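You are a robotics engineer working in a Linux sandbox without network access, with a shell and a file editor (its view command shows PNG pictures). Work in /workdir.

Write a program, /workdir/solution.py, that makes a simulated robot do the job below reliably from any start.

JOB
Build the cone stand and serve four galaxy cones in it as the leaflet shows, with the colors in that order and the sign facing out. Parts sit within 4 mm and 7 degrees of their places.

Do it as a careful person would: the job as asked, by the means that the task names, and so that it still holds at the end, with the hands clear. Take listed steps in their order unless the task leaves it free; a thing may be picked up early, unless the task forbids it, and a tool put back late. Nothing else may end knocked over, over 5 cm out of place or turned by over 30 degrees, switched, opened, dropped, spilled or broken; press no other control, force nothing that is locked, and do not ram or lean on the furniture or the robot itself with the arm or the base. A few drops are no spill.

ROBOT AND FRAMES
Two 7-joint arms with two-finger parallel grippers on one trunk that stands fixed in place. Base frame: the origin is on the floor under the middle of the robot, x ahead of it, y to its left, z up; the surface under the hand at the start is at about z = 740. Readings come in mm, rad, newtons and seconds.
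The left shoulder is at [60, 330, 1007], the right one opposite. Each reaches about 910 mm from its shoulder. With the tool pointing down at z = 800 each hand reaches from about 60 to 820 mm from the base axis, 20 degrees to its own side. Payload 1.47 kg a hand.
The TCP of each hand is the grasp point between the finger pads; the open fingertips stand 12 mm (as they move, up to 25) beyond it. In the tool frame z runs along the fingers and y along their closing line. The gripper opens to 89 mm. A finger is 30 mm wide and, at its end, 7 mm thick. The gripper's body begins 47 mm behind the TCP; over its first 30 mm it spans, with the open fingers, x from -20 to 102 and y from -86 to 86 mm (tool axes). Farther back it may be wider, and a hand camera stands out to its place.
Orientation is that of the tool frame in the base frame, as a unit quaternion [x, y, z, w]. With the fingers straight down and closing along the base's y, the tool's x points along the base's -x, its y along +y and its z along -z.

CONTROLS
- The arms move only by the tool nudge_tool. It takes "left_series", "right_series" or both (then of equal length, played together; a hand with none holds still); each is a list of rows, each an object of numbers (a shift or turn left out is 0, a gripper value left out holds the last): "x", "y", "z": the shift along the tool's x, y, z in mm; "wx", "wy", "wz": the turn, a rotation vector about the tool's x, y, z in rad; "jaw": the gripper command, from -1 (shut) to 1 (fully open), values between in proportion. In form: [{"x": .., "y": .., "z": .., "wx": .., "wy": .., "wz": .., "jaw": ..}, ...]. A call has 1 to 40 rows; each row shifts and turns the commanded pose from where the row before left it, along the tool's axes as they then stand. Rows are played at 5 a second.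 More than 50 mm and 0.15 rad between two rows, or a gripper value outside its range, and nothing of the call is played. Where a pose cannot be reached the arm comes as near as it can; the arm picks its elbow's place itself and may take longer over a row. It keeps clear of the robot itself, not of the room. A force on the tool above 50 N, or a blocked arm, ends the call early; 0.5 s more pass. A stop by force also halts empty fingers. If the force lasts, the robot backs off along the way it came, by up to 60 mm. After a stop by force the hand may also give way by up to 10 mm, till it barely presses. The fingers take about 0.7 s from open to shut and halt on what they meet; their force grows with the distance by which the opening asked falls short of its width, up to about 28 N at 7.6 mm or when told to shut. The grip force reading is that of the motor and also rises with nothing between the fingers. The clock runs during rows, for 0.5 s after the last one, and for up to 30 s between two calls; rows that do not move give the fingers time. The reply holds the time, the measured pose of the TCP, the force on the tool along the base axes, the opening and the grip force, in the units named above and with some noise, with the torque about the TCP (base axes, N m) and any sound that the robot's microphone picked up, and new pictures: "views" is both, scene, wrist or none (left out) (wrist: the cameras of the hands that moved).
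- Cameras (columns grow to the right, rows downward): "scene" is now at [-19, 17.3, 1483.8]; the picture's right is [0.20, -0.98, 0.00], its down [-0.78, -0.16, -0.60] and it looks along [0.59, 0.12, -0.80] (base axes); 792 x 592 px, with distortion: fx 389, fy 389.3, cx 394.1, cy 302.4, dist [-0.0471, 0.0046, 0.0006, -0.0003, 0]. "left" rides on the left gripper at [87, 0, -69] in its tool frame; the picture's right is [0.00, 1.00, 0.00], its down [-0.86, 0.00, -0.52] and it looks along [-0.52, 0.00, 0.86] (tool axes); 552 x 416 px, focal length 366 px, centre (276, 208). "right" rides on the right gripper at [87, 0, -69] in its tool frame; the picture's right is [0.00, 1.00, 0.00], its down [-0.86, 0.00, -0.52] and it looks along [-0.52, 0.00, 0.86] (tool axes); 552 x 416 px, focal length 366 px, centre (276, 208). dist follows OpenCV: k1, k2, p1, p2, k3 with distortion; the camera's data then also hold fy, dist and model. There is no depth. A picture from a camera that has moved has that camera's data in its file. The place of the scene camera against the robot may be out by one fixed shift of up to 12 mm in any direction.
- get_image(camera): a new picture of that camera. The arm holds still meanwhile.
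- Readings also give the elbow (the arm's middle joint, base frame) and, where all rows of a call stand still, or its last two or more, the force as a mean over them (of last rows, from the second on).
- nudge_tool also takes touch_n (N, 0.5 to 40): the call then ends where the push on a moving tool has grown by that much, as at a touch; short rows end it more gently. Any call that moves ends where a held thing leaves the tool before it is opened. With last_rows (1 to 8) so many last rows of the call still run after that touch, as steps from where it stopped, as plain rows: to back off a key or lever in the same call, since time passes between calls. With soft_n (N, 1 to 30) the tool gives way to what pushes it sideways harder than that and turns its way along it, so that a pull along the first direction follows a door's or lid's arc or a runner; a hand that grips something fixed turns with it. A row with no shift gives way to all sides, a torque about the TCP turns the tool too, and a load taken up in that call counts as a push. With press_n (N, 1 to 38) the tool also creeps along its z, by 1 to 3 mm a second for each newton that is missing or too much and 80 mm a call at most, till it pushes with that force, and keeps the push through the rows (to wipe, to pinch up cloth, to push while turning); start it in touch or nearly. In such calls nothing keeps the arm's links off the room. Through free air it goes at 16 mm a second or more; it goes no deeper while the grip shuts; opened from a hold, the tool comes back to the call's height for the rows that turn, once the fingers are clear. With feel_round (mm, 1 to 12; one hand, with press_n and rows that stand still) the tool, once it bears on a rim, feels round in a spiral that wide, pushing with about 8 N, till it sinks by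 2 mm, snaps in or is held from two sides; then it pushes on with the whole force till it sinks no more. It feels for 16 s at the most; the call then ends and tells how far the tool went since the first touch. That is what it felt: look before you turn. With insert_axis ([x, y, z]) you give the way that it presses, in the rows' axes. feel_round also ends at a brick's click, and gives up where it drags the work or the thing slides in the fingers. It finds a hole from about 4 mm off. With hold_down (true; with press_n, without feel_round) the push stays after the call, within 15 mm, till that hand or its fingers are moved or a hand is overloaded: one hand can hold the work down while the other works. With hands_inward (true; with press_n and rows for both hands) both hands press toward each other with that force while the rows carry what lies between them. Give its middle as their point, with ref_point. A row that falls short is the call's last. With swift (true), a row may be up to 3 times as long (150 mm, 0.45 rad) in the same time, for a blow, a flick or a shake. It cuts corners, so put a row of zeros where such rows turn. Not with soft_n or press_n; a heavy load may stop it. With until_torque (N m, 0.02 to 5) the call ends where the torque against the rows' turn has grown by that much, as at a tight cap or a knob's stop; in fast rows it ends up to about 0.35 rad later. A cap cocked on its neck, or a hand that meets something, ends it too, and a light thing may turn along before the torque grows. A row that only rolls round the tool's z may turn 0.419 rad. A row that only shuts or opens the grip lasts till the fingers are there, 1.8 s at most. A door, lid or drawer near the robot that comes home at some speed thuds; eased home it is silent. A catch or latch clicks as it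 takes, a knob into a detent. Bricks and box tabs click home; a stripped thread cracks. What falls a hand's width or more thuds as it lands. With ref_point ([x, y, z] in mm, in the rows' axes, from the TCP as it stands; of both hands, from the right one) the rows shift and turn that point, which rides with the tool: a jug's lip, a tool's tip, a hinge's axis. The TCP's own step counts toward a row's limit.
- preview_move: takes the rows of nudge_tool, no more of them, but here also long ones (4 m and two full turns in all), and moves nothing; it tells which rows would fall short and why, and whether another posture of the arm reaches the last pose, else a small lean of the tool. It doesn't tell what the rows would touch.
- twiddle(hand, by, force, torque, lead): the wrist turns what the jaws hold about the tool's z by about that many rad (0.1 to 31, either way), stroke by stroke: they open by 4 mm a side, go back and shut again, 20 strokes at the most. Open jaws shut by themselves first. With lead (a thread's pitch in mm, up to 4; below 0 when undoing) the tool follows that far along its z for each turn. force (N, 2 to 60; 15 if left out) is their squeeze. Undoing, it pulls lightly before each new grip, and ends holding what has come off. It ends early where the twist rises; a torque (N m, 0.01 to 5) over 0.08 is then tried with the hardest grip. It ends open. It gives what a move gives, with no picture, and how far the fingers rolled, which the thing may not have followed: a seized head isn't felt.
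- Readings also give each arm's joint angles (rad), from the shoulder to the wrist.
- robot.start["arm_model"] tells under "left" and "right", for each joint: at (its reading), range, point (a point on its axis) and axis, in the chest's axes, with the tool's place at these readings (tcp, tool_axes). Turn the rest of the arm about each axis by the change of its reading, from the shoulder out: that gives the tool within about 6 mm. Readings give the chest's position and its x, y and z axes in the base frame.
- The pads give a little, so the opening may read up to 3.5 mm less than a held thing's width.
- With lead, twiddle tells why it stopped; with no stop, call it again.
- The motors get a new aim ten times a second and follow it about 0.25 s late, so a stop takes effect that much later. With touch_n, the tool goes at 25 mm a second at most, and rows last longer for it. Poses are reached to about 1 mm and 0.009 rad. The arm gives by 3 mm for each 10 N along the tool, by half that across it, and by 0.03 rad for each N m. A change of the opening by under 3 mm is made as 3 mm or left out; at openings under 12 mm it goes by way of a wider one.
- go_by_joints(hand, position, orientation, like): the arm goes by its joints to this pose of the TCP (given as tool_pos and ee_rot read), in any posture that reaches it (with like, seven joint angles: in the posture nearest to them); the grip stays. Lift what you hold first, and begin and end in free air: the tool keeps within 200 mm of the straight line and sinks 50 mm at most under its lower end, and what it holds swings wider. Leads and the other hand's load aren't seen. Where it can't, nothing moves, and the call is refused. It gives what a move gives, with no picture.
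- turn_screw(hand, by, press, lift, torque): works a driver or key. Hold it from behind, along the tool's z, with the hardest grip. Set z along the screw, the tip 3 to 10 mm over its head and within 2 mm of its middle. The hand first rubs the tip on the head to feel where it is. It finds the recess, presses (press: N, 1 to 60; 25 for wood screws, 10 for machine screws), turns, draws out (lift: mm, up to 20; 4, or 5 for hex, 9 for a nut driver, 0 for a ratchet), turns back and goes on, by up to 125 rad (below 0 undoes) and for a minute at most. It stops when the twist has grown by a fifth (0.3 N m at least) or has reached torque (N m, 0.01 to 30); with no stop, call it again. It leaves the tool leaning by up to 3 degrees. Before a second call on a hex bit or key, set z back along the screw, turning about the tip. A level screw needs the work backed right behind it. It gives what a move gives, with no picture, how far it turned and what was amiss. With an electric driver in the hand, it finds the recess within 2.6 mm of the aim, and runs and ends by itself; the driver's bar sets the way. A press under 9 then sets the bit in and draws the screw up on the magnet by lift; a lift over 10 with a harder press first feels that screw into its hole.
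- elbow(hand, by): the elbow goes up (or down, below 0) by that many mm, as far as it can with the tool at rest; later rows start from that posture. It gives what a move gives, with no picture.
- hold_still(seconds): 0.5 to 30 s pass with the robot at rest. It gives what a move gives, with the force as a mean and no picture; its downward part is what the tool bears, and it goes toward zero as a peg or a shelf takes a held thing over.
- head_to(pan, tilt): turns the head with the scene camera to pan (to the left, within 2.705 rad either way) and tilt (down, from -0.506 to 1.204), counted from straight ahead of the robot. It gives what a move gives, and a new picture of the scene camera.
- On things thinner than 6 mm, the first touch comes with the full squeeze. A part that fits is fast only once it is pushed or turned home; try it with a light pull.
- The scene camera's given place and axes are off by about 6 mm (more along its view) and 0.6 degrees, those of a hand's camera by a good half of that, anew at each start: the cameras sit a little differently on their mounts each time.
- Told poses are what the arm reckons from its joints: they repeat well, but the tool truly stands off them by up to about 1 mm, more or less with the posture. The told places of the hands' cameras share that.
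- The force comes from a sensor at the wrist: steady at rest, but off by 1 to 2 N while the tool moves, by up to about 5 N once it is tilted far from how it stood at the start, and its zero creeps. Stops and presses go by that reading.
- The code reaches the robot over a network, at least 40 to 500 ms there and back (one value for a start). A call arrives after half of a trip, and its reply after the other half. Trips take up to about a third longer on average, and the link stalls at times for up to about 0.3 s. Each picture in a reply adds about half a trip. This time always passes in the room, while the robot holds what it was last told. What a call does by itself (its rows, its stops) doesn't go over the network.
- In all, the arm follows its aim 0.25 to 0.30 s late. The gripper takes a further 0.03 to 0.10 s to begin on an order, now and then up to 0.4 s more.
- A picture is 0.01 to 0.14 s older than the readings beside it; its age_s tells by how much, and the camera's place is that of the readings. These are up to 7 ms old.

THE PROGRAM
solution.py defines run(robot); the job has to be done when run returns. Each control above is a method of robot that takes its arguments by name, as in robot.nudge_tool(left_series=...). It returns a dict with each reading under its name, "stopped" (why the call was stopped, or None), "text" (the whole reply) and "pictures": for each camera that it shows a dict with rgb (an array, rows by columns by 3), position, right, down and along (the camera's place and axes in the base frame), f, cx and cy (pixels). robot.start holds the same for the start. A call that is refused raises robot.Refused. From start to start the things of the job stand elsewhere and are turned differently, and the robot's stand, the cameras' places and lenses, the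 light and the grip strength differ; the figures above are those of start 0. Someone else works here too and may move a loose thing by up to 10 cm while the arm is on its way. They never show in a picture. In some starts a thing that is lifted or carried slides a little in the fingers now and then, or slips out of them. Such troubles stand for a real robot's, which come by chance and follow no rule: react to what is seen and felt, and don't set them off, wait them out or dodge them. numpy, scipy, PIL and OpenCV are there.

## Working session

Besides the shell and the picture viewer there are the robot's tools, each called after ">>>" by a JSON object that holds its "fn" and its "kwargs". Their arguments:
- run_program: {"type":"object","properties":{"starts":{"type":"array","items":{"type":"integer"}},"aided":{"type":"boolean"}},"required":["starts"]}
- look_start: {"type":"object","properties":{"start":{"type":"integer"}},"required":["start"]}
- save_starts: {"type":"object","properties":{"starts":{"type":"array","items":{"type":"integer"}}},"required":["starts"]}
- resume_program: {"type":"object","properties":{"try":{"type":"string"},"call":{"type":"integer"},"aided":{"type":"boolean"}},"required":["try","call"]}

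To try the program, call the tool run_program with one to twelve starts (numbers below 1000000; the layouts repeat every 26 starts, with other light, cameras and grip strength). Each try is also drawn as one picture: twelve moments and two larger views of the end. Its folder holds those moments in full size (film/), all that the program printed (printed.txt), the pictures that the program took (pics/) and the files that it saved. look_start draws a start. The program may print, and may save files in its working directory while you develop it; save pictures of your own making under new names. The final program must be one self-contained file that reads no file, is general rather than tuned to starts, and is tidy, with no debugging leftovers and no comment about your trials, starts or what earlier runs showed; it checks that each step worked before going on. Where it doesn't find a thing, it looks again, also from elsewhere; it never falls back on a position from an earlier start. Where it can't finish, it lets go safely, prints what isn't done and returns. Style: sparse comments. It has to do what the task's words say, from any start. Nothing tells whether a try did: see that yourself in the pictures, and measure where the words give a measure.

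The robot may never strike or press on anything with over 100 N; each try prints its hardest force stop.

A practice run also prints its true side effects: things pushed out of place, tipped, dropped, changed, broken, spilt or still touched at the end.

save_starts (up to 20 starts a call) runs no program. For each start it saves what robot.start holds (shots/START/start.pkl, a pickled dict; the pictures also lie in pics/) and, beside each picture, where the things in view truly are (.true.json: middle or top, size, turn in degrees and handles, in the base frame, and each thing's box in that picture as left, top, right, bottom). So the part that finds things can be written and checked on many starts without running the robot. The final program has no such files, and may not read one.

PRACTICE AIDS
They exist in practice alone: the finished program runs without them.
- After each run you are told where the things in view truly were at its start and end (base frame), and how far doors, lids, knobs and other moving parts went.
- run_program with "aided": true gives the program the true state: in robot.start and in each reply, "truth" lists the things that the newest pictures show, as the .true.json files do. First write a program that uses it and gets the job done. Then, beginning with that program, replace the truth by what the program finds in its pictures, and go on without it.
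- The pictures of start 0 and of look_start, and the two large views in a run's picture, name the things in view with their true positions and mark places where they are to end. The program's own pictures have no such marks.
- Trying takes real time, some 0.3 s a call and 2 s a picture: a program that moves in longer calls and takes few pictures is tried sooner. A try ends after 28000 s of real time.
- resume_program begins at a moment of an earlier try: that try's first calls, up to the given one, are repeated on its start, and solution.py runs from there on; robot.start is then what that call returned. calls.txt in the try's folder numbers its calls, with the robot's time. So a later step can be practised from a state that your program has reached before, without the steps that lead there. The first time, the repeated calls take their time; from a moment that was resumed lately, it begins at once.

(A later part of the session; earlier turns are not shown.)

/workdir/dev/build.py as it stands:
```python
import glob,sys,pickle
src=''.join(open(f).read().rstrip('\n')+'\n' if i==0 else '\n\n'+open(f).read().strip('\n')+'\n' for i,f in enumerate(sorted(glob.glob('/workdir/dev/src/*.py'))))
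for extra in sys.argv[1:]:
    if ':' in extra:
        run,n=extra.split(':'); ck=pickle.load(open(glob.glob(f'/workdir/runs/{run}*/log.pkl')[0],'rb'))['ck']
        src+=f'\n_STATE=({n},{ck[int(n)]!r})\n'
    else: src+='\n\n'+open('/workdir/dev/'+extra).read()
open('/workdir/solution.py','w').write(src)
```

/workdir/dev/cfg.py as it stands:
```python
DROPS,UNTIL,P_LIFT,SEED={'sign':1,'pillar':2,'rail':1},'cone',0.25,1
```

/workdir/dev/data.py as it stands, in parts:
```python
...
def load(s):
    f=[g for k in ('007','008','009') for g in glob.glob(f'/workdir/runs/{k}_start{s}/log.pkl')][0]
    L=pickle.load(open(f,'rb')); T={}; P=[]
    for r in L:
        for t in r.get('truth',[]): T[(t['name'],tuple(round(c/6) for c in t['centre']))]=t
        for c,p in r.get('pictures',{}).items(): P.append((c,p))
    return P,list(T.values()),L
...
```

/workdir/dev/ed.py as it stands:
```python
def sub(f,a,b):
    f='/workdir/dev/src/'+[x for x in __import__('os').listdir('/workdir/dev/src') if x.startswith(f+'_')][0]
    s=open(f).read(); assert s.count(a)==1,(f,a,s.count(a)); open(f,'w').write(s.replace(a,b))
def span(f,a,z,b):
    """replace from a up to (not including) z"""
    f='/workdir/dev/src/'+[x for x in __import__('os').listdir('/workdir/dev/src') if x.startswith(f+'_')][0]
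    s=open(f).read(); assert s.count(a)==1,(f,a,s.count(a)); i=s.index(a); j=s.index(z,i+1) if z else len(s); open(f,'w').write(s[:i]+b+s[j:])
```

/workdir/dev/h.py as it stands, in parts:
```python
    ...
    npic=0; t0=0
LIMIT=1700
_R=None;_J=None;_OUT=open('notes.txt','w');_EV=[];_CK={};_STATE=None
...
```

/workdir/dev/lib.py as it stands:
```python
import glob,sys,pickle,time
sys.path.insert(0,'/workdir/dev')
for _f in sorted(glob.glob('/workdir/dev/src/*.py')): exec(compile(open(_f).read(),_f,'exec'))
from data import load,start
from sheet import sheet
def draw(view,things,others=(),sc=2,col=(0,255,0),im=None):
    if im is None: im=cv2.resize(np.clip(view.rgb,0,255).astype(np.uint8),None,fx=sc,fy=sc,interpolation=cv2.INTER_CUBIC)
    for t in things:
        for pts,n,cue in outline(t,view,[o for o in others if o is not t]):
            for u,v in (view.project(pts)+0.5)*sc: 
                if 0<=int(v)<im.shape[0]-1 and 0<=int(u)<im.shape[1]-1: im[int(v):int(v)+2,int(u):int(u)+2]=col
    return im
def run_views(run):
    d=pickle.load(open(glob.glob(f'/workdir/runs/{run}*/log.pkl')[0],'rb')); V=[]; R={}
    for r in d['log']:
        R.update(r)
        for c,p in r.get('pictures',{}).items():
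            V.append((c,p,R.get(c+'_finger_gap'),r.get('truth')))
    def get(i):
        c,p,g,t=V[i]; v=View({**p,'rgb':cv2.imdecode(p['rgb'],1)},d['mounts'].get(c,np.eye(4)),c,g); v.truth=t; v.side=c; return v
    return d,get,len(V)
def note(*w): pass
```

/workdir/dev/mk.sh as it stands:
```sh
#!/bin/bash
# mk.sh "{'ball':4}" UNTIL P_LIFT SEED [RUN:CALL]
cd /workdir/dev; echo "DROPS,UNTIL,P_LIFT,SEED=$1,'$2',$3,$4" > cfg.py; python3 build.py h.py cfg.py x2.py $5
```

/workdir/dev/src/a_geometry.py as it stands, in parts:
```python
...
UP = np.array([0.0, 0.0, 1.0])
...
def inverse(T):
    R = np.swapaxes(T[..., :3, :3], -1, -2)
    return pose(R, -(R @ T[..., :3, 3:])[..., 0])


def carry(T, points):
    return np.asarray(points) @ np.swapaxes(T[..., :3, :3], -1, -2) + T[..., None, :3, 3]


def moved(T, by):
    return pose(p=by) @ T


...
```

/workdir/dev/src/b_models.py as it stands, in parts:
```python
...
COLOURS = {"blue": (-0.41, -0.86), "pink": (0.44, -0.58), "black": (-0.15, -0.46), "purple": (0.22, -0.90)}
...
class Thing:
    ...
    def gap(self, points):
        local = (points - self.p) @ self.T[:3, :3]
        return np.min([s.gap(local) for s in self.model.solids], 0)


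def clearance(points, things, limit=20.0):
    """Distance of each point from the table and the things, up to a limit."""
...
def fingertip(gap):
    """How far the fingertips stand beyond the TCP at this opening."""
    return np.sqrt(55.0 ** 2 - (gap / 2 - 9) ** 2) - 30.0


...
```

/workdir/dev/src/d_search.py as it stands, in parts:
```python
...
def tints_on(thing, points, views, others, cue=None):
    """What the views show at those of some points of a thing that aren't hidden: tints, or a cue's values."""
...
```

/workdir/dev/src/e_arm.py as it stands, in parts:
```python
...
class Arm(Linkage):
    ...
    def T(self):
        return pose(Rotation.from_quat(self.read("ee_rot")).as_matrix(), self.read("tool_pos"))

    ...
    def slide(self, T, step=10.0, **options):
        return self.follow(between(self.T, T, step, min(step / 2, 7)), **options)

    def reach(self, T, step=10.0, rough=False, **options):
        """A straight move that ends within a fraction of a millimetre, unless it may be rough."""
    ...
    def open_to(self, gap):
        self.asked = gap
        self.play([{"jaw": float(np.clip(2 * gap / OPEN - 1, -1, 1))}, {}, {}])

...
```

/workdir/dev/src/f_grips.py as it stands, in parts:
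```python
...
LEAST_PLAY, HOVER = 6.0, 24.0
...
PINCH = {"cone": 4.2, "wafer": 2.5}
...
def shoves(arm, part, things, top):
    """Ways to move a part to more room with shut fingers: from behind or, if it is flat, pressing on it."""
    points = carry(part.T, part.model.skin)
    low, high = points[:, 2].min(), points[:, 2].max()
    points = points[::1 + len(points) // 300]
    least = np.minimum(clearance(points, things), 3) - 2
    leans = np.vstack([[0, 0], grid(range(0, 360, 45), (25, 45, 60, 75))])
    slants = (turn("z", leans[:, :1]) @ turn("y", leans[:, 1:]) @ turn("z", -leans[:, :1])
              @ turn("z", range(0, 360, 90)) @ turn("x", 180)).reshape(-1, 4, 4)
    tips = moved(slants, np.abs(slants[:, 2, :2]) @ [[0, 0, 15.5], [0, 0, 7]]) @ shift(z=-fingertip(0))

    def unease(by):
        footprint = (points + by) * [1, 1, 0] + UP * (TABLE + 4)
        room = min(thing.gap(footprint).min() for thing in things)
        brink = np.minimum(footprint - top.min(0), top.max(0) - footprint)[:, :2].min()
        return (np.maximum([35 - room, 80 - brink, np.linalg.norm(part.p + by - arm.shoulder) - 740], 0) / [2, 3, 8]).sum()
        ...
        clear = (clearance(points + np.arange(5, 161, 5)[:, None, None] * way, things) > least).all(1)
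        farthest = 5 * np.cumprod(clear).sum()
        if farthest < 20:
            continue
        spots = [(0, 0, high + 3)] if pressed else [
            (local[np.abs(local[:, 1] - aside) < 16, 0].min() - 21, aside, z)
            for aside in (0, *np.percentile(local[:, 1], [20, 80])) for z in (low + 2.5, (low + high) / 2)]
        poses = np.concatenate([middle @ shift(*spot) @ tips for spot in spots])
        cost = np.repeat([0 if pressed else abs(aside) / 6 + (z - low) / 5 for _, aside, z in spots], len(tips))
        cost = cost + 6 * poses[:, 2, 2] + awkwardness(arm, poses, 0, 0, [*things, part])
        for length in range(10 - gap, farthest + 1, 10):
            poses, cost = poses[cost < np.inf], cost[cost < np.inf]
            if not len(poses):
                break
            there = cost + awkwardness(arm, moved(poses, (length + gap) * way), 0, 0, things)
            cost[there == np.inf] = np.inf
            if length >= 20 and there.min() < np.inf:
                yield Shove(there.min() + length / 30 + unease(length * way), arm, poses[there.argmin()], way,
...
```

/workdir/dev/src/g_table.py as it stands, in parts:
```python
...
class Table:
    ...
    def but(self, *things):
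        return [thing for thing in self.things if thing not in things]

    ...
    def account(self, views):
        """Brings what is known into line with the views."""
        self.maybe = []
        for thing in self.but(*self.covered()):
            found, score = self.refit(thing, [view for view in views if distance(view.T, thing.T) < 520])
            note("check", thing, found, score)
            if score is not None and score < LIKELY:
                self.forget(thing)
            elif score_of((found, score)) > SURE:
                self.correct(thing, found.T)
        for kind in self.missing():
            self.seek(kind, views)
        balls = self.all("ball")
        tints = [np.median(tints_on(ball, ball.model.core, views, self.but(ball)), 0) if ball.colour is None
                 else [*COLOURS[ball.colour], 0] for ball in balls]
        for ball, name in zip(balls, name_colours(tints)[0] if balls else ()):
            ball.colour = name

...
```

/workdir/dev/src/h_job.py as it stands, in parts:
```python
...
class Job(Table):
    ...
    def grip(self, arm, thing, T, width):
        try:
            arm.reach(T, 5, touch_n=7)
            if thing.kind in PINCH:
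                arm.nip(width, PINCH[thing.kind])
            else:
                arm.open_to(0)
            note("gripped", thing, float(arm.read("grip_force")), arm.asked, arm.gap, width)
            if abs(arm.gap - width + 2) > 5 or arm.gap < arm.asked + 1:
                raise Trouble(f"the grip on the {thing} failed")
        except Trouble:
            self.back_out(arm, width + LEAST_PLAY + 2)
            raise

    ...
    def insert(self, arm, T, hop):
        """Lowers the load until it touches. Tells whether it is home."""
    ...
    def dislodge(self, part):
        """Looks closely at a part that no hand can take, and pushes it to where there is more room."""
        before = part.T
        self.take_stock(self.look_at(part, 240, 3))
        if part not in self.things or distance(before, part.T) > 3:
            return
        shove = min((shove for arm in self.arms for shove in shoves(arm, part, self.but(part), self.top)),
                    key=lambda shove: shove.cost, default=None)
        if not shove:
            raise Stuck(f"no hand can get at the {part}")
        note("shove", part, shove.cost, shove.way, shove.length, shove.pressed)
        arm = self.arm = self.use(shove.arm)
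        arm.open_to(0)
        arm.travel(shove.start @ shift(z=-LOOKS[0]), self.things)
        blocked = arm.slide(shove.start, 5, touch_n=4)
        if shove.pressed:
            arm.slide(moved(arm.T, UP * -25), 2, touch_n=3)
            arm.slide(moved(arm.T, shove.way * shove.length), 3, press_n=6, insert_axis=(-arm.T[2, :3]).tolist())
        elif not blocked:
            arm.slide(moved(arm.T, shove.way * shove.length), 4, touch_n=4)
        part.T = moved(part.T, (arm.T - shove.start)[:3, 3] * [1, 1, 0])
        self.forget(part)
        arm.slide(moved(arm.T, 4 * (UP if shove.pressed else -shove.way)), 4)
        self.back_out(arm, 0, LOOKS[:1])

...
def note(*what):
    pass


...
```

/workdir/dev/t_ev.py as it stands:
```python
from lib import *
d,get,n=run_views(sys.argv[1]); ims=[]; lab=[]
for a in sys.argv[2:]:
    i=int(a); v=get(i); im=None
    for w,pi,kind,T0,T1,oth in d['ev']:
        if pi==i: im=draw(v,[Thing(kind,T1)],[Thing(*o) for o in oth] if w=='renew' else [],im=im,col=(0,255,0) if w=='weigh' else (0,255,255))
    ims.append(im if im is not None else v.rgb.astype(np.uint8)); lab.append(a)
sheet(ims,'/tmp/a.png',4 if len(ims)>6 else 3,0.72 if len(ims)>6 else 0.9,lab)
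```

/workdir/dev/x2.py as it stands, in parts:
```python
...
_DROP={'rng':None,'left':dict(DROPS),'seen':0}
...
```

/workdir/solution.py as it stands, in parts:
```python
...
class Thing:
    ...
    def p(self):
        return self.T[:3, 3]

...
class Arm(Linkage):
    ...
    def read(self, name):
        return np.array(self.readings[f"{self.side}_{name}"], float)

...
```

```bash
cd /workdir/dev; cat > /tmp/e.py <<'E'
import sys; sys.path.insert(0,'/workdir/dev')
from ed import *
sub('g','''        tints = [np.median(tints_on(ball, ball.model.core, views, self.but(ball)), 0) if ball.colour is None
                 else [*COLOURS[ball.colour], 0] for ball in balls]
''','''        seen = [tints_on(ball, ball.model.core, views, self.but(ball)) for ball in balls]
        tints = [np.median(own, 0) if len(own) > 40 or not ball.colour else [*COLOURS[ball.colour], 0]
                 for ball, own in zip(balls, seen)]
''')
E
python3 /tmp/e.py; cat x2.py; python3 t_sum.py 037 | cut -c1-330 | head -60
```

```text
# practice only: lets go of parts on purpose, to practise finding and regripping them
_DROP={'rng':None,'left':dict(DROPS),'seen':0}
_follow=Arm.follow
def follow(s,poses,**o):
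    D=_DROP
    if D['rng'] is None: D['rng']=np.random.default_rng(int(s.T[0,3]*10)+SEED)
    if s.load and D['left'].get(s.load.kind,0)>0 and D.get('armed') and len(poses)>6:
        lift='touch_n' in o
        if not lift or D['rng'].random()<P_LIFT:
            D['armed']=False; D['left'][s.load.kind]-=1; k=len(poses)-1 if lift else int(D['rng'].uniform(0.1,0.9)*len(poses))
            _follow(s,poses[:k]); note('DROP',s.carried); load,s.load,asked=s.load,None,s.asked
            s.open_to(s.gap+10); s.load=load; s.open_to(asked)
            s.open_to(0)
    return _follow(s,poses,**o)
Arm.follow=follow
_take=Job.take
def take(J,t):
    n=sum(p.kind==t.part.kind for p in J.seated())
    if _DROP.get('last')!=(t.part.kind,n): _DROP['armed']=True
    _DROP['last']=(t.part.kind,n); _take(J,t)
Job.take=take
_adv=Job.advance
def adv(J):
    if J.open_seats()[0][0]==UNTIL: raise SystemExit
    _adv(J)
Job.advance=adv
_build=Job.build
def build(J):
    J.arm=J.arm or J.arms[0]
    try: _build(J)
    except SystemExit: J.use(None)
Job.build=build
== 037_start31
 blpiblpu
76: sign(797,-166)>0 R7 g0.0 [p25 DROP sign@[780, -170, 834]^[-0.12, -0.01, 0.99]] [p25 trouble the sign is no longer in the right hand]
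103: [p28 tumble sign d12.3/30.0° s0.90 e3.1/1°] [p28 tumble sign d60.6/106.5° s0.29] [p28 tumble sign d56.1/60.0° s0.46] [p28 seek sign@[761, -176, 763] 0.87]
113: [p31 shove sign@[760, -175, 762]^[0.86, 0.05, -0.51] 11.22 [-0.0, -1.0, 0.0] 38] [p35 check sign d10.4/2.4° s0.98 e1.8/0°]
144:
cpu 76 313s
== 037_start35
 blpiblpu
74: sign(799,-214)>0 R7 g0.0 [p26 weigh sign d2.2/3.1° s0.92 e3.1/1°] [p26 DROP sign@[685, 83, 873]^[0.06, 0.07, 1.0]] [p26 trouble the sign is no longer in the right hand]
104: [p29 tumble sign d2.1/0.4° s0.95 e3.2/0°] [p29 tumble sign d6.8/20.3° s0.57] [p29 seek sign@[663, 105, 746] 0.92]
121: [p32 shove sign@[663, 105, 744]^[0.66, -0.75, 0.0] 8.77 [-1.0, -0.3, 0.0] 38] [p36 check sign d3.2/0.9° s0.91 e2.1/0°]
150: sign(651,101)>relay L6 g-52.0 [p39 trouble the grip on the sign failed]
172: [p42 check cone d4.8/2.1° s0.75 e1.9/0°]
182: sign(652,100)>relay L11 g-0.5 [p47 rest 5.67]
224: sign(362,-60)>0 R4 [p54 tumble sign d3.1/3.9° s0.39 e3.1/4°] [p54 renew sign d0.1/0.2° s0.39 e0.3/0°] g0.0 [p56 weigh sign d0.2/0.5° s0.92 e1.2/1°] [p57 weigh sign d0.2/0.5° s0.93 e1.0/1°] i7.0 i8.8 i0.8
276: pillar(604,-309)>0 R2 g-0.4 [p64 DROP pillar@[697, 147, 904]] [p64 trouble the pillar is no longer in the right hand]
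301: [p67 tumble pillar d35.9/0.8° s0.55] [p67 seek pillar@[698, 146, 783] 0.89 ]
312: pillar(698,146)>0 L1 g-0.4 i-1.1
347: pillar(896,-258)>1 R2 g-0.8 [p77 DROP pillar@[897, -258, 841]] [p77 trouble the pillar is no longer in the right hand]
370: [p80 tumble pillar d3.2/6.6° s0.28] [p80 tumble pillar d5.3/7.4° s0.29] [p80 seek pillar@[896, -258, 783] 0.90 ]
380: pillar(896,-258)>1 R3 g-0.4 i-0.3
418: rail(652,370)>0 L2 g0.0 [p91 weigh rail d0.1/0.3° s0.95 e0.8/0°] [p91 DROP rail@[581, 240, 864]] [p91 trouble the rail is no longer in the left hand]
446: [p94 check pillar d1.5/0.2° s0.15] [p94 tumble rail d10.2/1.4° s0.79] [p94 tumble rail d3.4/0.2° s0.79] [p94 tumble rail d23.9/9.1° s0.25] [p94 seek rail@[660, 234, 762] 0.76 ] [p94 tumble pillar d8.7/21.1° s0.84 e1.3/1°] [p94 tumble pillar d5.0/13.5° s0.55] [p94 tumble pillar d72.2/82.9° s0.66] [p94 seek pillar@[689, 147, 
456: pillar(689,147)>0 L8 g0.1 [p98 still pillar d0.0/0.0° s1.0 e3.3/1°] [p99 weigh pillar d3.4/0.7° s0.79 e5.4/0°] i3.2 [p101 tumble pillar d44.4/49.4° s0.50] [p101 renew pillar d3.3/0.1° s0.07] [p101 trouble the pillar didn't stay where it was put]
494: [p104 check sign d4.2/4.1° s0.97 e1.0/4°] [p104 tumble pillar d7.1/20.0° s0.85 e1.6/1°] [p104 tumble pillar d20.4/35.5° s0.56] [p104 tumble pillar d11.9/29.1° s0.50] [p104 seek pillar@[679, 139, 762] 0.82]
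504: pillar(679,139)>0 L9 g0.1 i7.7 i7.6 i7.5 i7.6 i7.3 i7.6 i8.5 i8.7 i7.6 i7.6 i7.4 i7.7 i7.6 i8.5 i7.6 i8.3 i7.5 i8.5 i7.6 i8.6 i8.4 [p111 trouble the pillar doesn't go in]
607: [p111 rest 2.89] [p112 weigh pillar d0.3/1.6° s0.96 e0.4/0°]
629: pillar(360,-62)>0 R2 g-0.4 i7.3 i7.2 i7.1 i7.0 i7.2 i7.2 i7.4 i7.3 i7.2 i7.3 i7.3 i7.1 i7.3 i7.2 i7.2 i8.0 i7.2 i7.2 i8.2 i8.1 i8.0 [p124 trouble the pillar doesn't go in]
732: [p124 rest 2.03]
755: pillar(358,-61)>0 R2 g-0.4 i6.2 i6.2 i6.1 i6.3 i6.2 i6.3 i6.6 i6.3 i6.3 i6.4 i6.3 i6.4 i6.3 i6.3 i6.3 i6.4 i7.5 i6.4 i6.2 i7.3 i7.3 [p137 trouble the pillar doesn't go in]
860: [p137 rest 2.03]
883: pillar(360,-60)>0 R2 g-0.4 i5.9 i6.8 i6.1 i5.8 i6.2 i6.1 i7.3 i6.3 i6.1 i6.0 i6.0 i6.1 i6.2 i6.2 i6.4 i7.0 i7.0 i6.3 i6.1 i7.2 i7.1 [p150 trouble the pillar doesn't go in]
990: [p150 rest 2.03]
1013: pillar(360,-61)>0 R2 g-0.4 i6.5 i6.6 i6.3 i6.3 i7.4 i6.4 i7.6 i6.4 i6.4 i6.4 i6.2 i6.4 i6.6 i6.6 i7.6 i7.5 i7.6 i6.7 i7.5 i7.4 i7.6 [p163 trouble the pillar doesn't go in]
1120: [p163 rest 2.02]
1143: pillar(360,-61)>0 R2 g-0.4 i6.9 i6.8 i6.9 i6.8 i6.9 i6.9 i7.9 i6.7 i6.8 i6.9 i6.8 i6.8 i6.8 i7.7 i7.0 i6.7 i7.8 i6.7 i6.6 i7.9 i8.0 [p176 trouble the pillar doesn't go in]
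1247: [p176 rest 2.03]
1270: pillar(360,-62)>0 R2 g-0.4 i6.2 i6.2 i6.2 i6.3 i6.3 i6.4 i7.3 i6.4 i6.5 i6.4 i6.4 i7.2 i6.2 i6.5 i7.2 i6.5 i6.7 i6.5 i7.2 i7.5 i7.4 [p189 trouble the pillar doesn't go in]
1376: [p189 rest 2.03]
1399: pillar(359,-61)>0 R2 g-0.4 i6.7 i6.6 i6.7 i6.8 i6.7 i6.9 i6.8 i7.2 i6.9 i6.6 i6.9 i6.8 i7.1 i7.0 i7.7 i6.8 i6.8 i6.9 i7.8 i7.9 i7.9 [p202 trouble the pillar doesn't go in]
1505: [p202 rest 2.04]
1531: pillar(359,-62)>0 R2 g-0.8 i6.3 i6.2 i6.1 i6.1 i7.4 i6.2 i7.3 i6.1 i6.3 i6.3 i6.2 i6.1 i6.0 i6.2 i6.2 i7.1 i7.3 i6.3 i6.2 i7.1 i7.0 [p215 trouble the pillar doesn't go in]
1637: [p215 rest 2.03]
1660: pillar(359,-61)>0 R2 g-0.8 i7.1 i6.8 i6.8 i6.7 i6.9 i7.0 i7.0 i7.9 i7.2 i7.0 i6.8 i6.8 i6.5 i7.0 i6.9 i7.9 i7.0 i8.0 i6.7 i8.1 i7.9 [p228 trouble the pillar doesn't go in]
1765: [p228 rest 2.03]
1788: pillar(359,-60)>0 R2 g-0.8 i6.6 i7.3 i6.5 i6.5 i6.6 i6.4 i7.4 i6.5 i6.3 i6.4 i6.6 i6.6 i6.5 i7.4 i6.6 i7.5 i7.6 i6.5 i6.5 i6.7 i7.4 [p241 trouble the pillar doesn't go in]
1897: [p241 rest 2.03]
1922: pillar(360,-60)>0 R2 g-0.8 i7.1 i7.3 i7.2 i7.2 i8.1 i7.1 i8.1 i7.3 i7.1 i7.3 i7.3 i7.3 i7.2 i7.2 i8.1 i7.3 i7.4 i7.3 i7.1 i8.2 i8.2 [p254 trouble the pillar doesn't go in]
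2030: [p254 rest 2.03]
2053: pillar(359,-61)>0 R2 g-0.8 i6.5 i6.4 i6.4 i6.4 i6.4 i6.3 i7.4 i6.6 i6.4 i6.3 i6.5 i6.5 i6.4 i7.5 i6.4 i7.2 i7.4 i7.3 i6.3 i7.4 i7.3 [p267 trouble the pillar doesn't go in]
2159: [p267 rest 2.04]
2182: pillar(360,-60)>0 R2 g-0.8 i6.7 i7.6 i6.5 i6.7 i6.6 i6.8 i6.8 i6.7 i6.7 i6.9 i6.8 i6.8 i6.7 i6.7 i6.6 i7.7 i7.6 i6.9 i7.7 i7.7 i7.7 [p280 trouble the pillar doesn't go in]
2289: [p280 rest 2.04]
2312: pillar(359,-61)>0 R2 g-0.8 i6.9 i7.9 i7.0 i7.1 i7.1 i7.1 i7.9 i7.1 i7.0 i7.0 i7.1 i6.9 i7.1 i8.0 i7.1 i7.1 i7.9 i7.1 i7.1 i7.9 i8.0 [p293 trouble the pillar doesn't go in]
2419: [p293 rest 2.05]
2445: pillar(360,-59)>0 R2 g-0.4 i5.8 i6.2 i6.1 i6.0 i6.1 i6.0 i7.0 i5.9 i6.0 i6.0 i6.0 i5.9 i6.0 i7.0 i5.8 i5.8 i6.1 i7.0 i6.2 i7.0 i6.9 [p306 trouble the pillar doesn't go in]
2552: [p306 rest 2.04]
2575: pillar(359,-60)>0 R2 g-0.8 i6.3 i6.2 i6.3 i6.0 i6.3 i6.1 i7.3 i6.3 i6.2 i6.3 i6.2 i6.0 i6.4 i6.1 i7.0 i6.2 i7.2 i6.0 i6.1 i7.0 i7.0 [p319 trouble the pillar doesn't go in]
2685: [p319 rest 2.04]
```

```bash
cd /workdir/dev; sed -i 's/^LIMIT=1700/LIMIT=2600/' h.py; ./mk.sh "{}" pillar 0 0 037_start31:113
```

```text
(no output)
```

>>> {"fn": "resume_program", "kwargs": {"try": "037_start31", "call": 113, "aided": true}}

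```text
start 31: the program ran to its end; ended at 1003 s after 295 calls; force stops 0; side effects: none; picture: runs/042_start31/film.png
truly, at the start (base frame, mm): cone stand base middle [450.0, 120.0, 749.0], turned -175.0 degrees; galaxy sign middle [797.0, -165.0, 772.0], turned -90.0 degrees; stand pillar middle [593.0, 5.0, 782.0], turned 86.0 degrees; stand pillar middle [494.0, -6.0, 782.0], turned -73.0 degrees; holed rail middle [651.0, 421.0, 764.0], turned 0.0 degrees; waffle cone middle [532.0, 595.0, 754.0], turned 114.0 degrees; blue ice cream ball middle [890.0, -202.0, 762.0], turned -159.0 degrees; wafer roll middle [616.0, -198.0, 783.0], turned -90.0 degrees; waffle cone middle [360.0, 377.0, 754.0], turned -79.0 degrees; pink ice cream ball middle [692.0, -264.0, 762.0], turned -7.0 degrees; wafer roll middle [652.0, -198.0, 783.0], turned -90.0 degrees; waffle cone middle [601.0, 323.0, 754.0], turned 16.0 degrees; black ice cream ball middle [721.0, -85.0, 771.0], turned 82.0 degrees; wafer roll middle [688.0, -198.0, 783.0], turned -90.0 degrees; waffle cone middle [745.0, 583.0, 754.0], turned 108.0 degrees; purple ice cream ball middle [638.0, -101.0, 771.0], turned -105.0 degrees
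truly, at the end (base frame, mm): cone stand base middle [450.0, 120.0, 749.0], turned -175.0 degrees; galaxy sign middle [765.0, -335.0, 747.0], turned -55.0 degrees; stand pillar middle [593.0, 5.0, 782.0], turned 86.0 degrees; stand pillar middle [494.0, -6.0, 782.0], turned -73.0 degrees; holed rail middle [651.0, 421.0, 764.0], turned 0.0 degrees; waffle cone middle [532.0, 595.0, 754.0], turned 114.0 degrees; blue ice cream ball middle [890.0, -202.0, 762.0], turned -159.0 degrees; wafer roll middle [622.0, -240.0, 783.0], turned -106.0 degrees; waffle cone middle [360.0, 377.0, 754.0], turned -79.0 degrees; pink ice cream ball middle [682.0, -316.0, 762.0], turned -10.0 degrees; wafer roll middle [657.0, -250.0, 783.0], turned -106.0 degrees; waffle cone middle [601.0, 323.0, 754.0], turned 16.0 degrees; black ice cream ball middle [753.0, -159.0, 771.0], turned 67.0 degrees; wafer roll middle [691.0, -260.0, 783.0], turned -106.0 degrees; waffle cone middle [745.0, 583.0, 754.0], turned 108.0 degrees; purple ice cream ball middle [669.0, -153.0, 771.0], turned -121.0 degrees
the grip on the sign failed
the grip on the sign failed
the grip on the sign failed
The job is not finished: too much has gone wrong.
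Not in place: sign 1, pillar 1, pillar 2, rail 1, cone 1, cone 2, cone 3, cone 4, ball 1, ball 2, ball 3, ball 4, wafer 1, wafer 2, wafer 3, wafer 4
```

```bash
cd /workdir/dev; python3 t_sum.py 042 | cut -c1-420; cat t_log.py
```

```text
== 042_start31
113: [p2 shove sign@[760, -175, 762]^[0.86, 0.05, -0.51] 7.28 [-0.0, -1.0, 0.0] 160 True]
136: [p6 check topping board d5.6/0.0° s0.03] [p6 check wafer d1.8/1.5° s0.19] [p6 check wafer d1.3/3.4° s0.23] [p6 check wafer d5.2/1.1° s0.40] [p6 check wafer d1.6/2.5° s0.12] [p6 check pink ball d1.6/7.5° s0.00] [p6 check purple ball d0.8/1.6° s0.00] [p6 check black ball d0.2/1.2° s0.00] [p6 seek topping board@[577, -98, 740] 0.43 ] [p6 seek topping board@[577, -98, 740] 0.43 ] [p6 seek topping board@[595, -187, 7
167: [p15 check wafer d5.4/4.7° s0.85] [p15 shove sign@[760, -280, 762]^[0.83, -0.25, -0.5] 3.48 [-0.3, -1.0, 0.0] 140 True]
189: [p19 tumble sign d5.8/3.8° s0.57] [p19 tumble sign d34.0/6.0° s0.64] [p19 tumble sign d18.0/29.0° s0.61] [p19 seek sign@[663, -132, 753] 0.57] [p19 seek sign@[750, -310, 750] 0.47] [p19 seek sign@[757, -295, 750] 0.47] [p19 seek sign@[749, -297, 750] 0.4] [p19 seek sign@[667, -177, 775] 0.38 ] [p19 seek sign@[760, -290, 750] 0.35] [p19 seek sign@[750, -291, 773] 0.34] [p19 seek sign@[745, -325, 766] 0.28 ] [p19 
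221: [p28 shove sign@[756, -297, 769]^[0.87, -0.39, -0.3] 0.19 [-0.0, -1.0, 0.0] 110 True]
241: [p32 tumble sign d16.1/29.0° s0.88 e3.6/1°] [p32 tumble sign d27.5/51.1° s0.45] [p32 tumble sign d5.2/7.0° s0.22] [p32 seek sign@[746, -307, 765] 0.85]
251: [p35 shove sign@[746, -305, 764]^[0.88, -0.08, -0.47] 27.36 [0.3, -1.0, 0.0] 30 False]
271: [p39 tumble sign d12.4/6.4° s0.91 e1.4/0°] [p39 tumble sign d39.1/93.7° s0.47] [p39 tumble sign d52.8/100.5° s0.47] [p39 seek sign@[750, -319, 759] 0.88]
281: [p42 shove sign@[749, -320, 760]^[0.89, -0.12, -0.44] 6.40 [-0.3, -1.0, 0.0] 110 False]
300: [p46 tumble sign d2.6/6.8° s0.92 e3.0/6°] [p46 tumble sign d37.5/159.5° s0.55] [p46 tumble sign d7.7/12.1° s0.06] [p46 seek sign@[741, -341, 747] 0.95]
310: sign(741,-341)>relay R7 g-52.0 [p49 trouble the grip on the sign failed]
332: [p52 check sign d5.7/1.6° s0.41 e6.8/1°]
342: sign(741,-340)>relay R11 [p54 tumble sign d6.4/14.6° s0.93 e2.1/1°] [p54 renew sign d10.3/15.0° s0.90 e2.1/1°] g-52.0 [p55 trouble the grip on the sign failed]
364: [p58 check sign d6.0/1.0° s0.39 e2.9/0°]
374: sign(751,-340)>relay R11 [p60 tumble sign d3.4/15.1° s0.83 e2.6/0°] [p60 renew sign d6.9/15.2° s0.80 e2.6/0°] g-52.0 [p61 trouble the grip on the sign failed]
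396: [p64 check sign d3.3/1.6° s0.39 e5.8/1°]
406:
cpu 228 997s
from lib import *
d=pickle.load(open(glob.glob(f'/workdir/runs/{sys.argv[1]}*/log.pkl')[0],'rb')); a,b=map(int,sys.argv[2:4]); R={}
for r in d['log']:
    R.update(r)
    if a<=r['n']<=b:
        n,k=r['call']; side=[s for s in HANDS if s+'_series' in k or k.get('hand')==s or k.get('camera')==s]
        if not side or n=='get_image': print(r['n'],n); continue
        s=side[0]; rows=k.get(s+'_series',[])
        print(r['n'],n[:5],s[0],len(rows),f"{R['clock']:.1f}",np.round(R[s+'_tool_pos']).astype(int),'z',Rotation.from_quat(R[s+'_ee_rot']).as_matrix()[:,2].round(2),'q',np.round(R[s+'_joint angles'],1),'F',np.round(R[s+'_force']).astype(int),'g',R[s+'_finger_gap'],(r['stopped'] or '')[:60])
```

View /workdir/runs/042_start31/film.png

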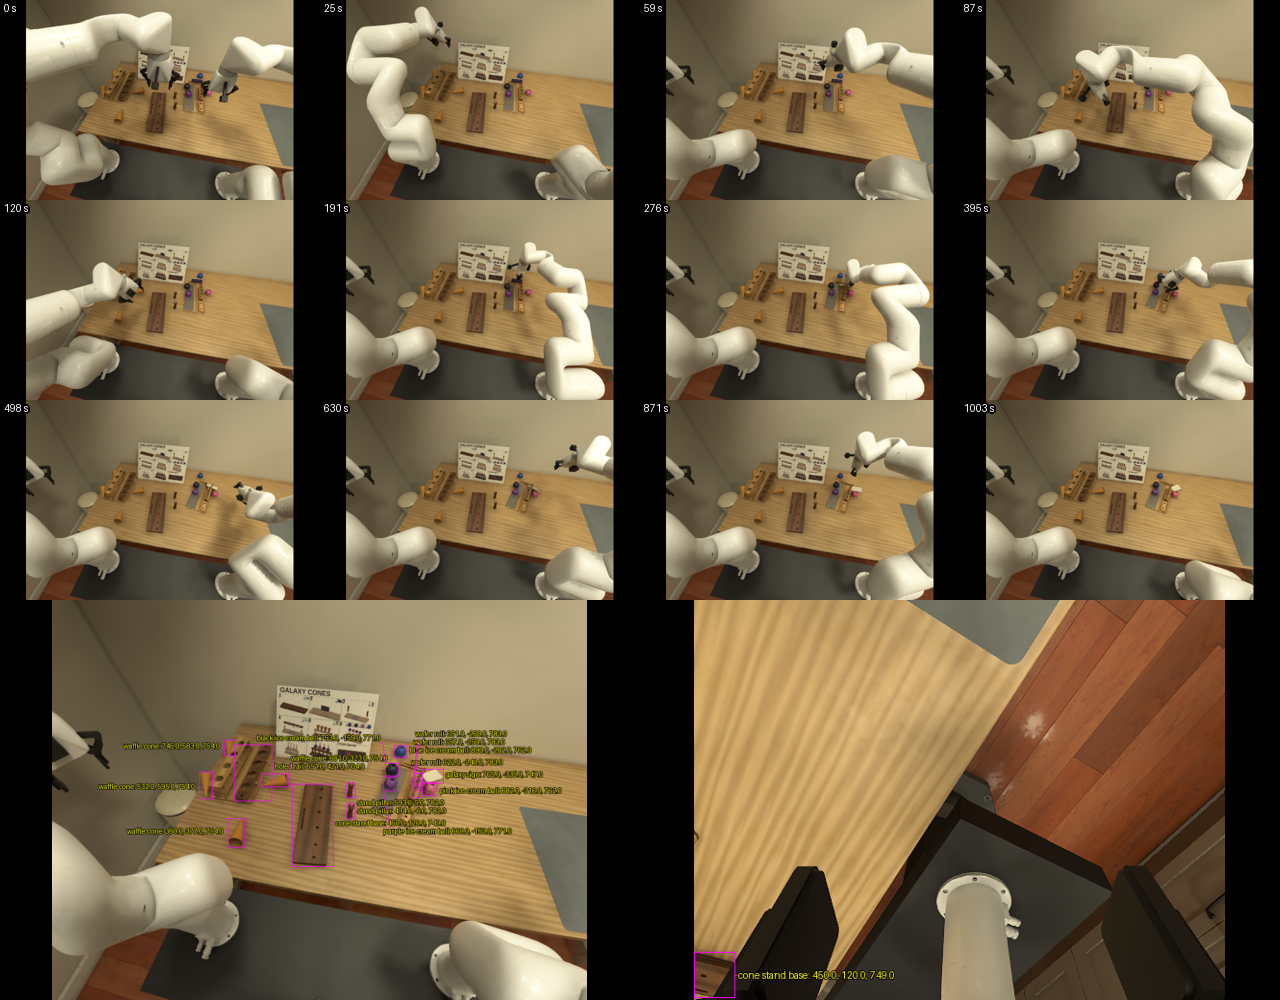

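```bash
cd /workdir/dev; export OMP_NUM_THREADS=1 OPENBLAS_NUM_THREADS=1; python3 t_ev.py 042_start31 2 46 48 49 52 54 55 58; python3 t_log.py 042_start31 318 331 | cut -c1-170; python3 t_log.py 042_start31 355 363 | cut -c1-170; grep "p4[6-9] \|p5[0-8] " ../runs/042_start31/notes.txt | grep sign | cut -c1-150
```

```text
318 nudge r 1 829.0 [ 729 -400  867] z [ 0.06  0.25 -0.97] q [ 0.   0.8 -0.4  1.2  0.6  1.2  1.3] F [ 1 -1  0] g 88.9 
319 nudge r 1 830.0 [ 729 -399  867] z [ 0.06  0.24 -0.97] q [ 0.   0.8 -0.4  1.2  0.6  1.2  1.3] F [ 1 -1  0] g 88.9 
320 hold_still
321 get_image
322 nudge r 8 838.1 [ 732 -382  814] z [ 0.05  0.2  -0.98] q [ 0.1  0.9 -0.4  1.2  0.5  1.1  1.4] F [ 1 -1  0] g 88.9 
323 nudge r 1 839.0 [ 732 -381  813] z [ 0.05  0.2  -0.98] q [ 0.1  0.9 -0.4  1.2  0.5  1.1  1.4] F [1 0 0] g 88.9 
324 nudge r 1 840.0 [ 732 -382  814] z [ 0.05  0.21 -0.98] q [ 0.1  0.9 -0.4  1.2  0.5  1.1  1.3] F [0 0 0] g 88.9 
325 hold_still
326 get_image
327 nudge r 10 850.4 [ 734 -373  770] z [ 0.05  0.2  -0.98] q [ 0.1  1.  -0.3  1.2  0.6  1.   1.3] F [ 0 -1  0] g 88.9 
328 nudge r 1 851.4 [ 734 -372  770] z [ 0.06  0.2  -0.98] q [ 0.1  1.  -0.3  1.2  0.6  1.   1.3] F [ 0 -1  0] g 88.9 
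329 nudge r 1 852.4 [ 734 -373  769] z [ 0.05  0.2  -0.98] q [ 0.1  1.  -0.3  1.2  0.6  1.   1.3] F [0 0 1] g 88.9 
330 nudge r 3 854.7 [ 735 -374  772] z [ 0.05  0.2  -0.98] q [ 0.1  1.  -0.3  1.2  0.6  1.   1.4] F [ 0 -1  4] g 0.0 
331 nudge r 3 857.2 [ 735 -374  772] z [ 0.05  0.2  -0.98] q [ 0.1  1.  -0.3  1.2  0.6  1.   1.4] F [1 0 0] g 60.1 
355 nudge r 1 906.7 [ 749 -371  812] z [ 0.05  0.04 -1.  ] q [ 0.2  1.  -0.6  1.1  0.6  1.1  1.2] F [ 0 -1  1] g 72.8 
356 nudge r 1 907.7 [ 750 -371  813] z [ 0.06  0.06 -1.  ] q [ 0.2  1.  -0.6  1.1  0.6  1.1  1.2] F [ 1 -1  1] g 72.8 
357 hold_still
358 get_image
359 nudge r 10 912.1 [ 751 -370  768] z [ 0.04  0.04 -1.  ] q [ 0.2  1.1 -0.5  1.1  0.6  1.1  1.2] F [ 0 -1  1] g 72.8 
360 nudge r 1 913.0 [ 752 -368  767] z [ 0.04  0.04 -1.  ] q [ 0.2  1.1 -0.5  1.1  0.6  1.1  1.2] F [ 0 -1  1] g 72.8 
361 nudge r 1 913.9 [ 752 -369  768] z [ 0.04  0.04 -1.  ] q [ 0.2  1.1 -0.5  1.1  0.6  1.1  1.2] F [0 0 1] g 72.8 
362 nudge r 3 916.3 [ 752 -370  772] z [ 0.04  0.04 -1.  ] q [ 0.2  1.1 -0.5  1.1  0.6  1.1  1.2] F [-2 -2  8] g 0.0 
363 nudge r 3 918.6 [ 752 -370  772] z [ 0.04  0.04 -1.  ] q [ 0.2  1.1 -0.5  1.1  0.6  1.1  1.2] F [ 0 -1  1] g 59.5 
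[310 p46 798s] tumble sign [740.7, -341.1, 749.5] d[-0.2, -0.3, 2.6] 6.8deg 0.92 err[-1.3, -1.1, 2.5] tilt96.3/90
[310 p46 798s] tumble sign [658.6, -193.1, 811.6] d[-7.8, -1.5, 36.7] 159.5deg 0.55 err?
[310 p46 798s] tumble sign [895.1, -181.6, 749.0] d[-4.1, 4.7, 4.5] 12.1deg 0.06 err?
[310 p46 798s] seek sign@[741, -341, 747]^[0.98, -0.19, 0.01] 0.95
[310 p46 798s] plan sign@[741, -341, 747]^[0.98, -0.19, 0.01] 0 False 7.33 right 52.00
[321 p48 831s] tumble sign [740.8, -339.6, 745.0] d[-0.0, 0.0, -0.0] 0.1deg 0.88 err[-1.2, 0.4, -2.0] tilt89.5/90
[321 p48 831s] renew sign [740.8, -339.6, 745.0] d[-0.1, 1.2, -1.8] 0.1deg 0.86 err[-1.2, 0.4, -2.0] tilt89.4/90
[326 p49 841s] tumble sign [740.9, -339.5, 744.9] d[0.0, 0.0, -0.1] 0.2deg 0.90 err[-1.1, 0.5, -2.1] tilt89.5/90
[326 p49 841s] renew sign [740.8, -339.5, 745.0] d[0.1, 0.1, 0.0] 0.1deg 0.88 err[-1.2, 0.5, -2.0] tilt89.4/90
[330 p49 855s] gripped sign@[741, -340, 745]^[0.98, -0.19, 0.01] 16.10 0 0.00 52.00
[332 p49 859s] trouble the grip on the sign failed
[342 p52 877s] check sign [746.6, -340.2, 744.9] d[5.7, -0.7, -0.1] 1.6deg 0.41 err[-6.4, 0.8, -2.1] tilt88.6/92
[342 p52 877s] plan sign@[741, -340, 745]^[0.98, -0.19, 0.01] 0 False 11.26 right 52.00
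[353 p54 899s] tumble sign [751.0, -340.4, 746.7] d[6.4, 0.2, -0.0] 14.6deg 0.93 err[-2.0, 0.6, -0.3] tilt86.8/92
[353 p54 899s] renew sign [751.0, -340.4, 746.7] d[10.1, -0.8, 1.7] 15.0deg 0.90 err[-2.0, 0.6, -0.3] tilt86.8/92
[358 p55 909s] renew sign [750.8, -340.1, 746.1] d[-0.2, 0.2, -0.6] 0.7deg 0.91 err[-2.2, 0.9, -0.9] tilt87.5/92
[362 p55 916s] gripped sign@[751, -340, 746]^[1.0, 0.07, 0.04] 18.00 0 0.00 52.00
[364 p55 921s] trouble the grip on the sign failed
[374 p58 937s] check sign [756.8, -339.8, 746.7] d[6.0, 0.3, 0.6] 1.0deg 0.39 err[-2.2, -1.8, -0.3] tilt87.5/93
[374 p58 937s] plan sign@[751, -340, 746]^[1.0, 0.07, 0.04] 0 False 10.60 right 52.00
```

View /tmp/a.png

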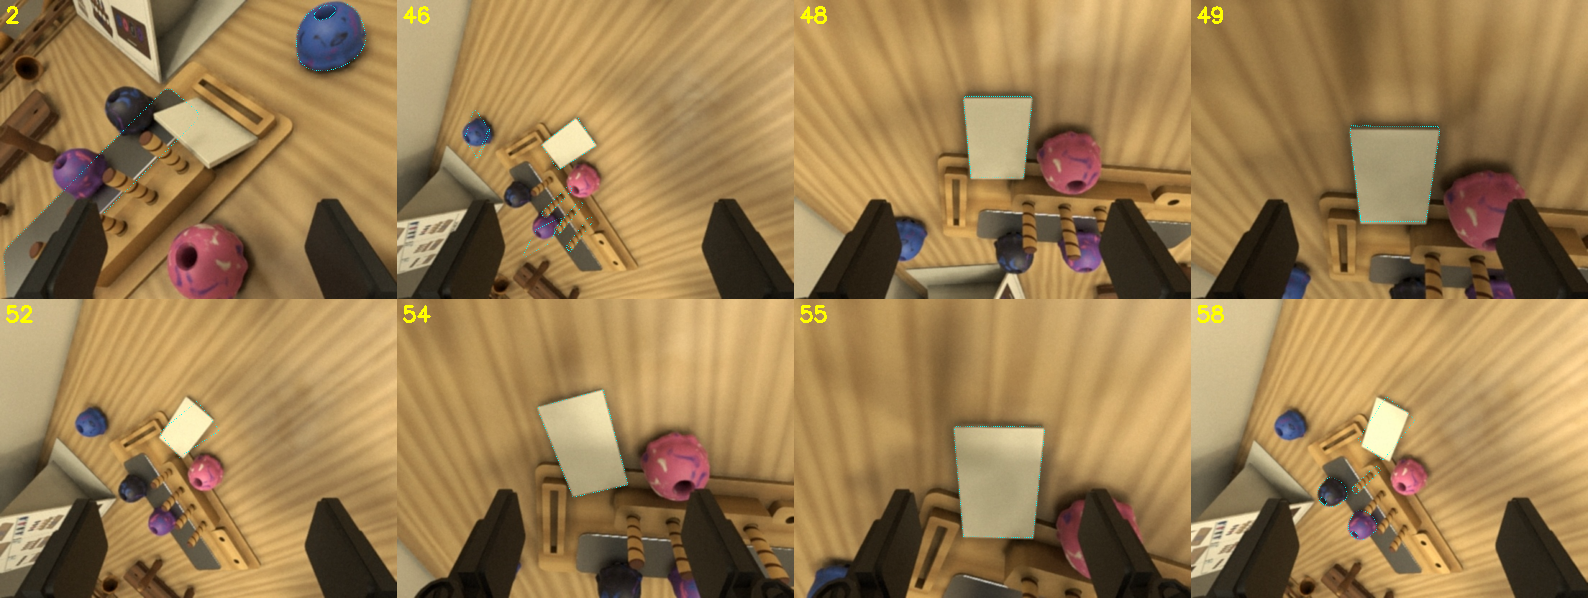

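```bash
cd /workdir/dev; cat > /tmp/e.py <<'E'
import sys; sys.path.insert(0,'/workdir/dev')
from ed import *
sub('h','''            arm.reach(T, 5, touch_n=7)
            if thing.kind in PINCH:
''','''            arm.reach(T, 5, touch_n=7)
            x, _, z = carry(inverse(T) @ thing.T, thing.model.skin).T
            if fingertip(width) - z[np.abs(x) < 15].min(initial=np.inf) < 10:
                # A thin thing is taken as low as its support allows.
                arm.open_to(width + LEAST_PLAY)
                arm.slide(moved(T, UP * -8), 1.3, touch_n=3)
                arm.slide(moved(arm.T, UP * 2))
                note("low", arm.T[2, 3] - T[2, 3])
            if thing.kind in PINCH:
''')
sub('h','press_n=6','press_n=4')
sub('f','''        cost = np.repeat([0 if pressed else abs(aside) / 6 + (z - low) / 5 for _, aside, z in spots], len(tips))
''','''        cost = np.repeat([20 * on_board if pressed else abs(aside) / 6 + (z - low) / 5 for _, aside, z in spots], len(tips))
''')
sub('f','''    least = np.minimum(clearance(points, things), 3) - 2
    leans''','''    least = np.minimum(clearance(points, things), 3) - 2
    on_board = any(thing.gap(points).min() < 3 for thing in things if thing.kind.endswith("board"))
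    leans''')
E
python3 /tmp/e.py; ./mk.sh "{'wafer':4}" none 0.3 1 ; python3 t_sum.py 041_start136 | cut -c1-100 | tail -9; python3 t_sum.py 041_start139 | cut -c1-100 | tail -9
```

```text
560: purple ball(611,-199)>3 R8 [p111 renew purple ball d3.6/1.1° s0.80 e0.8/1°] g-0.2 i0.9
598: black ball(588,-83)>2 L8 g0.2 i1.0 [p124 tumble black ball d0.4/71.3° s0.57 e1.7/70°]
637: wafer(683,-257)>0 R1 g-0.5/7N [p129 renew blue ball d4.8/1.4° s0.78 e1.2/0°] i-0.6
679: wafer(719,-260)>1 R1 g-0.3/6N i-1.7
717: wafer(755,-263)>2 R1 g-0.3/6N i-2.2
754: wafer(791,-266)>3 R1 g-0.3/5N i-1.5
790: [p156 check topping board d3.6/0.0° s0.97]
805:
cpu 129 1504s
557: blue ball(686,-106)>0 L7 g0.3 i2.1
593: black ball(695,62)>2 L8 g-0.5 [p117 still black ball d0.0/0.0° s1.0 e1.3/4°] i0.6
630: wafer(617,-248)>0 R2 g-0.2/6N i-0.3
672: wafer(654,-248)>1 R1 g-0.2/4N i-1.6 [p133 renew wafer d3.3/1.6° s0.93 e0.9/0°]
708: wafer(689,-248)>2 R1 g-0.2/4N i-0.9
746: wafer(725,-248)>3 R1 g-0.2/4N i-1.5
784: [p151 check base d3.2/0.0° s0.91 e1.8/0°]
802:
cpu 138 1297s
```

```bash
cd /workdir/dev; python3 - <<'E'
s=open('x2.py').read()
s=s.replace("""if _DROP.get('last')!=(t.part.kind,n): _DROP['armed']=True""","""if _DROP['rng'] is None: _DROP['rng']=np.random.default_rng(int(t.part.p[0]*10)+SEED)
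    if _DROP.get('last')!=(t.part.kind,n): _DROP['armed']=_DROP['rng'].random()<DROPS.get(t.part.kind,0)""").replace("D['left'].get(s.load.kind,0)>0 and ","").replace("D['left'][s.load.kind]-=1; ","")
open('x2.py','w').write(s)
E
./mk.sh "{'wafer':0.45,'ball':0.25,'cone':0.2}" none 0.3 1; python3 -c "import ast;ast.parse(open('/workdir/solution.py').read())"
```

```text
(no output)
```

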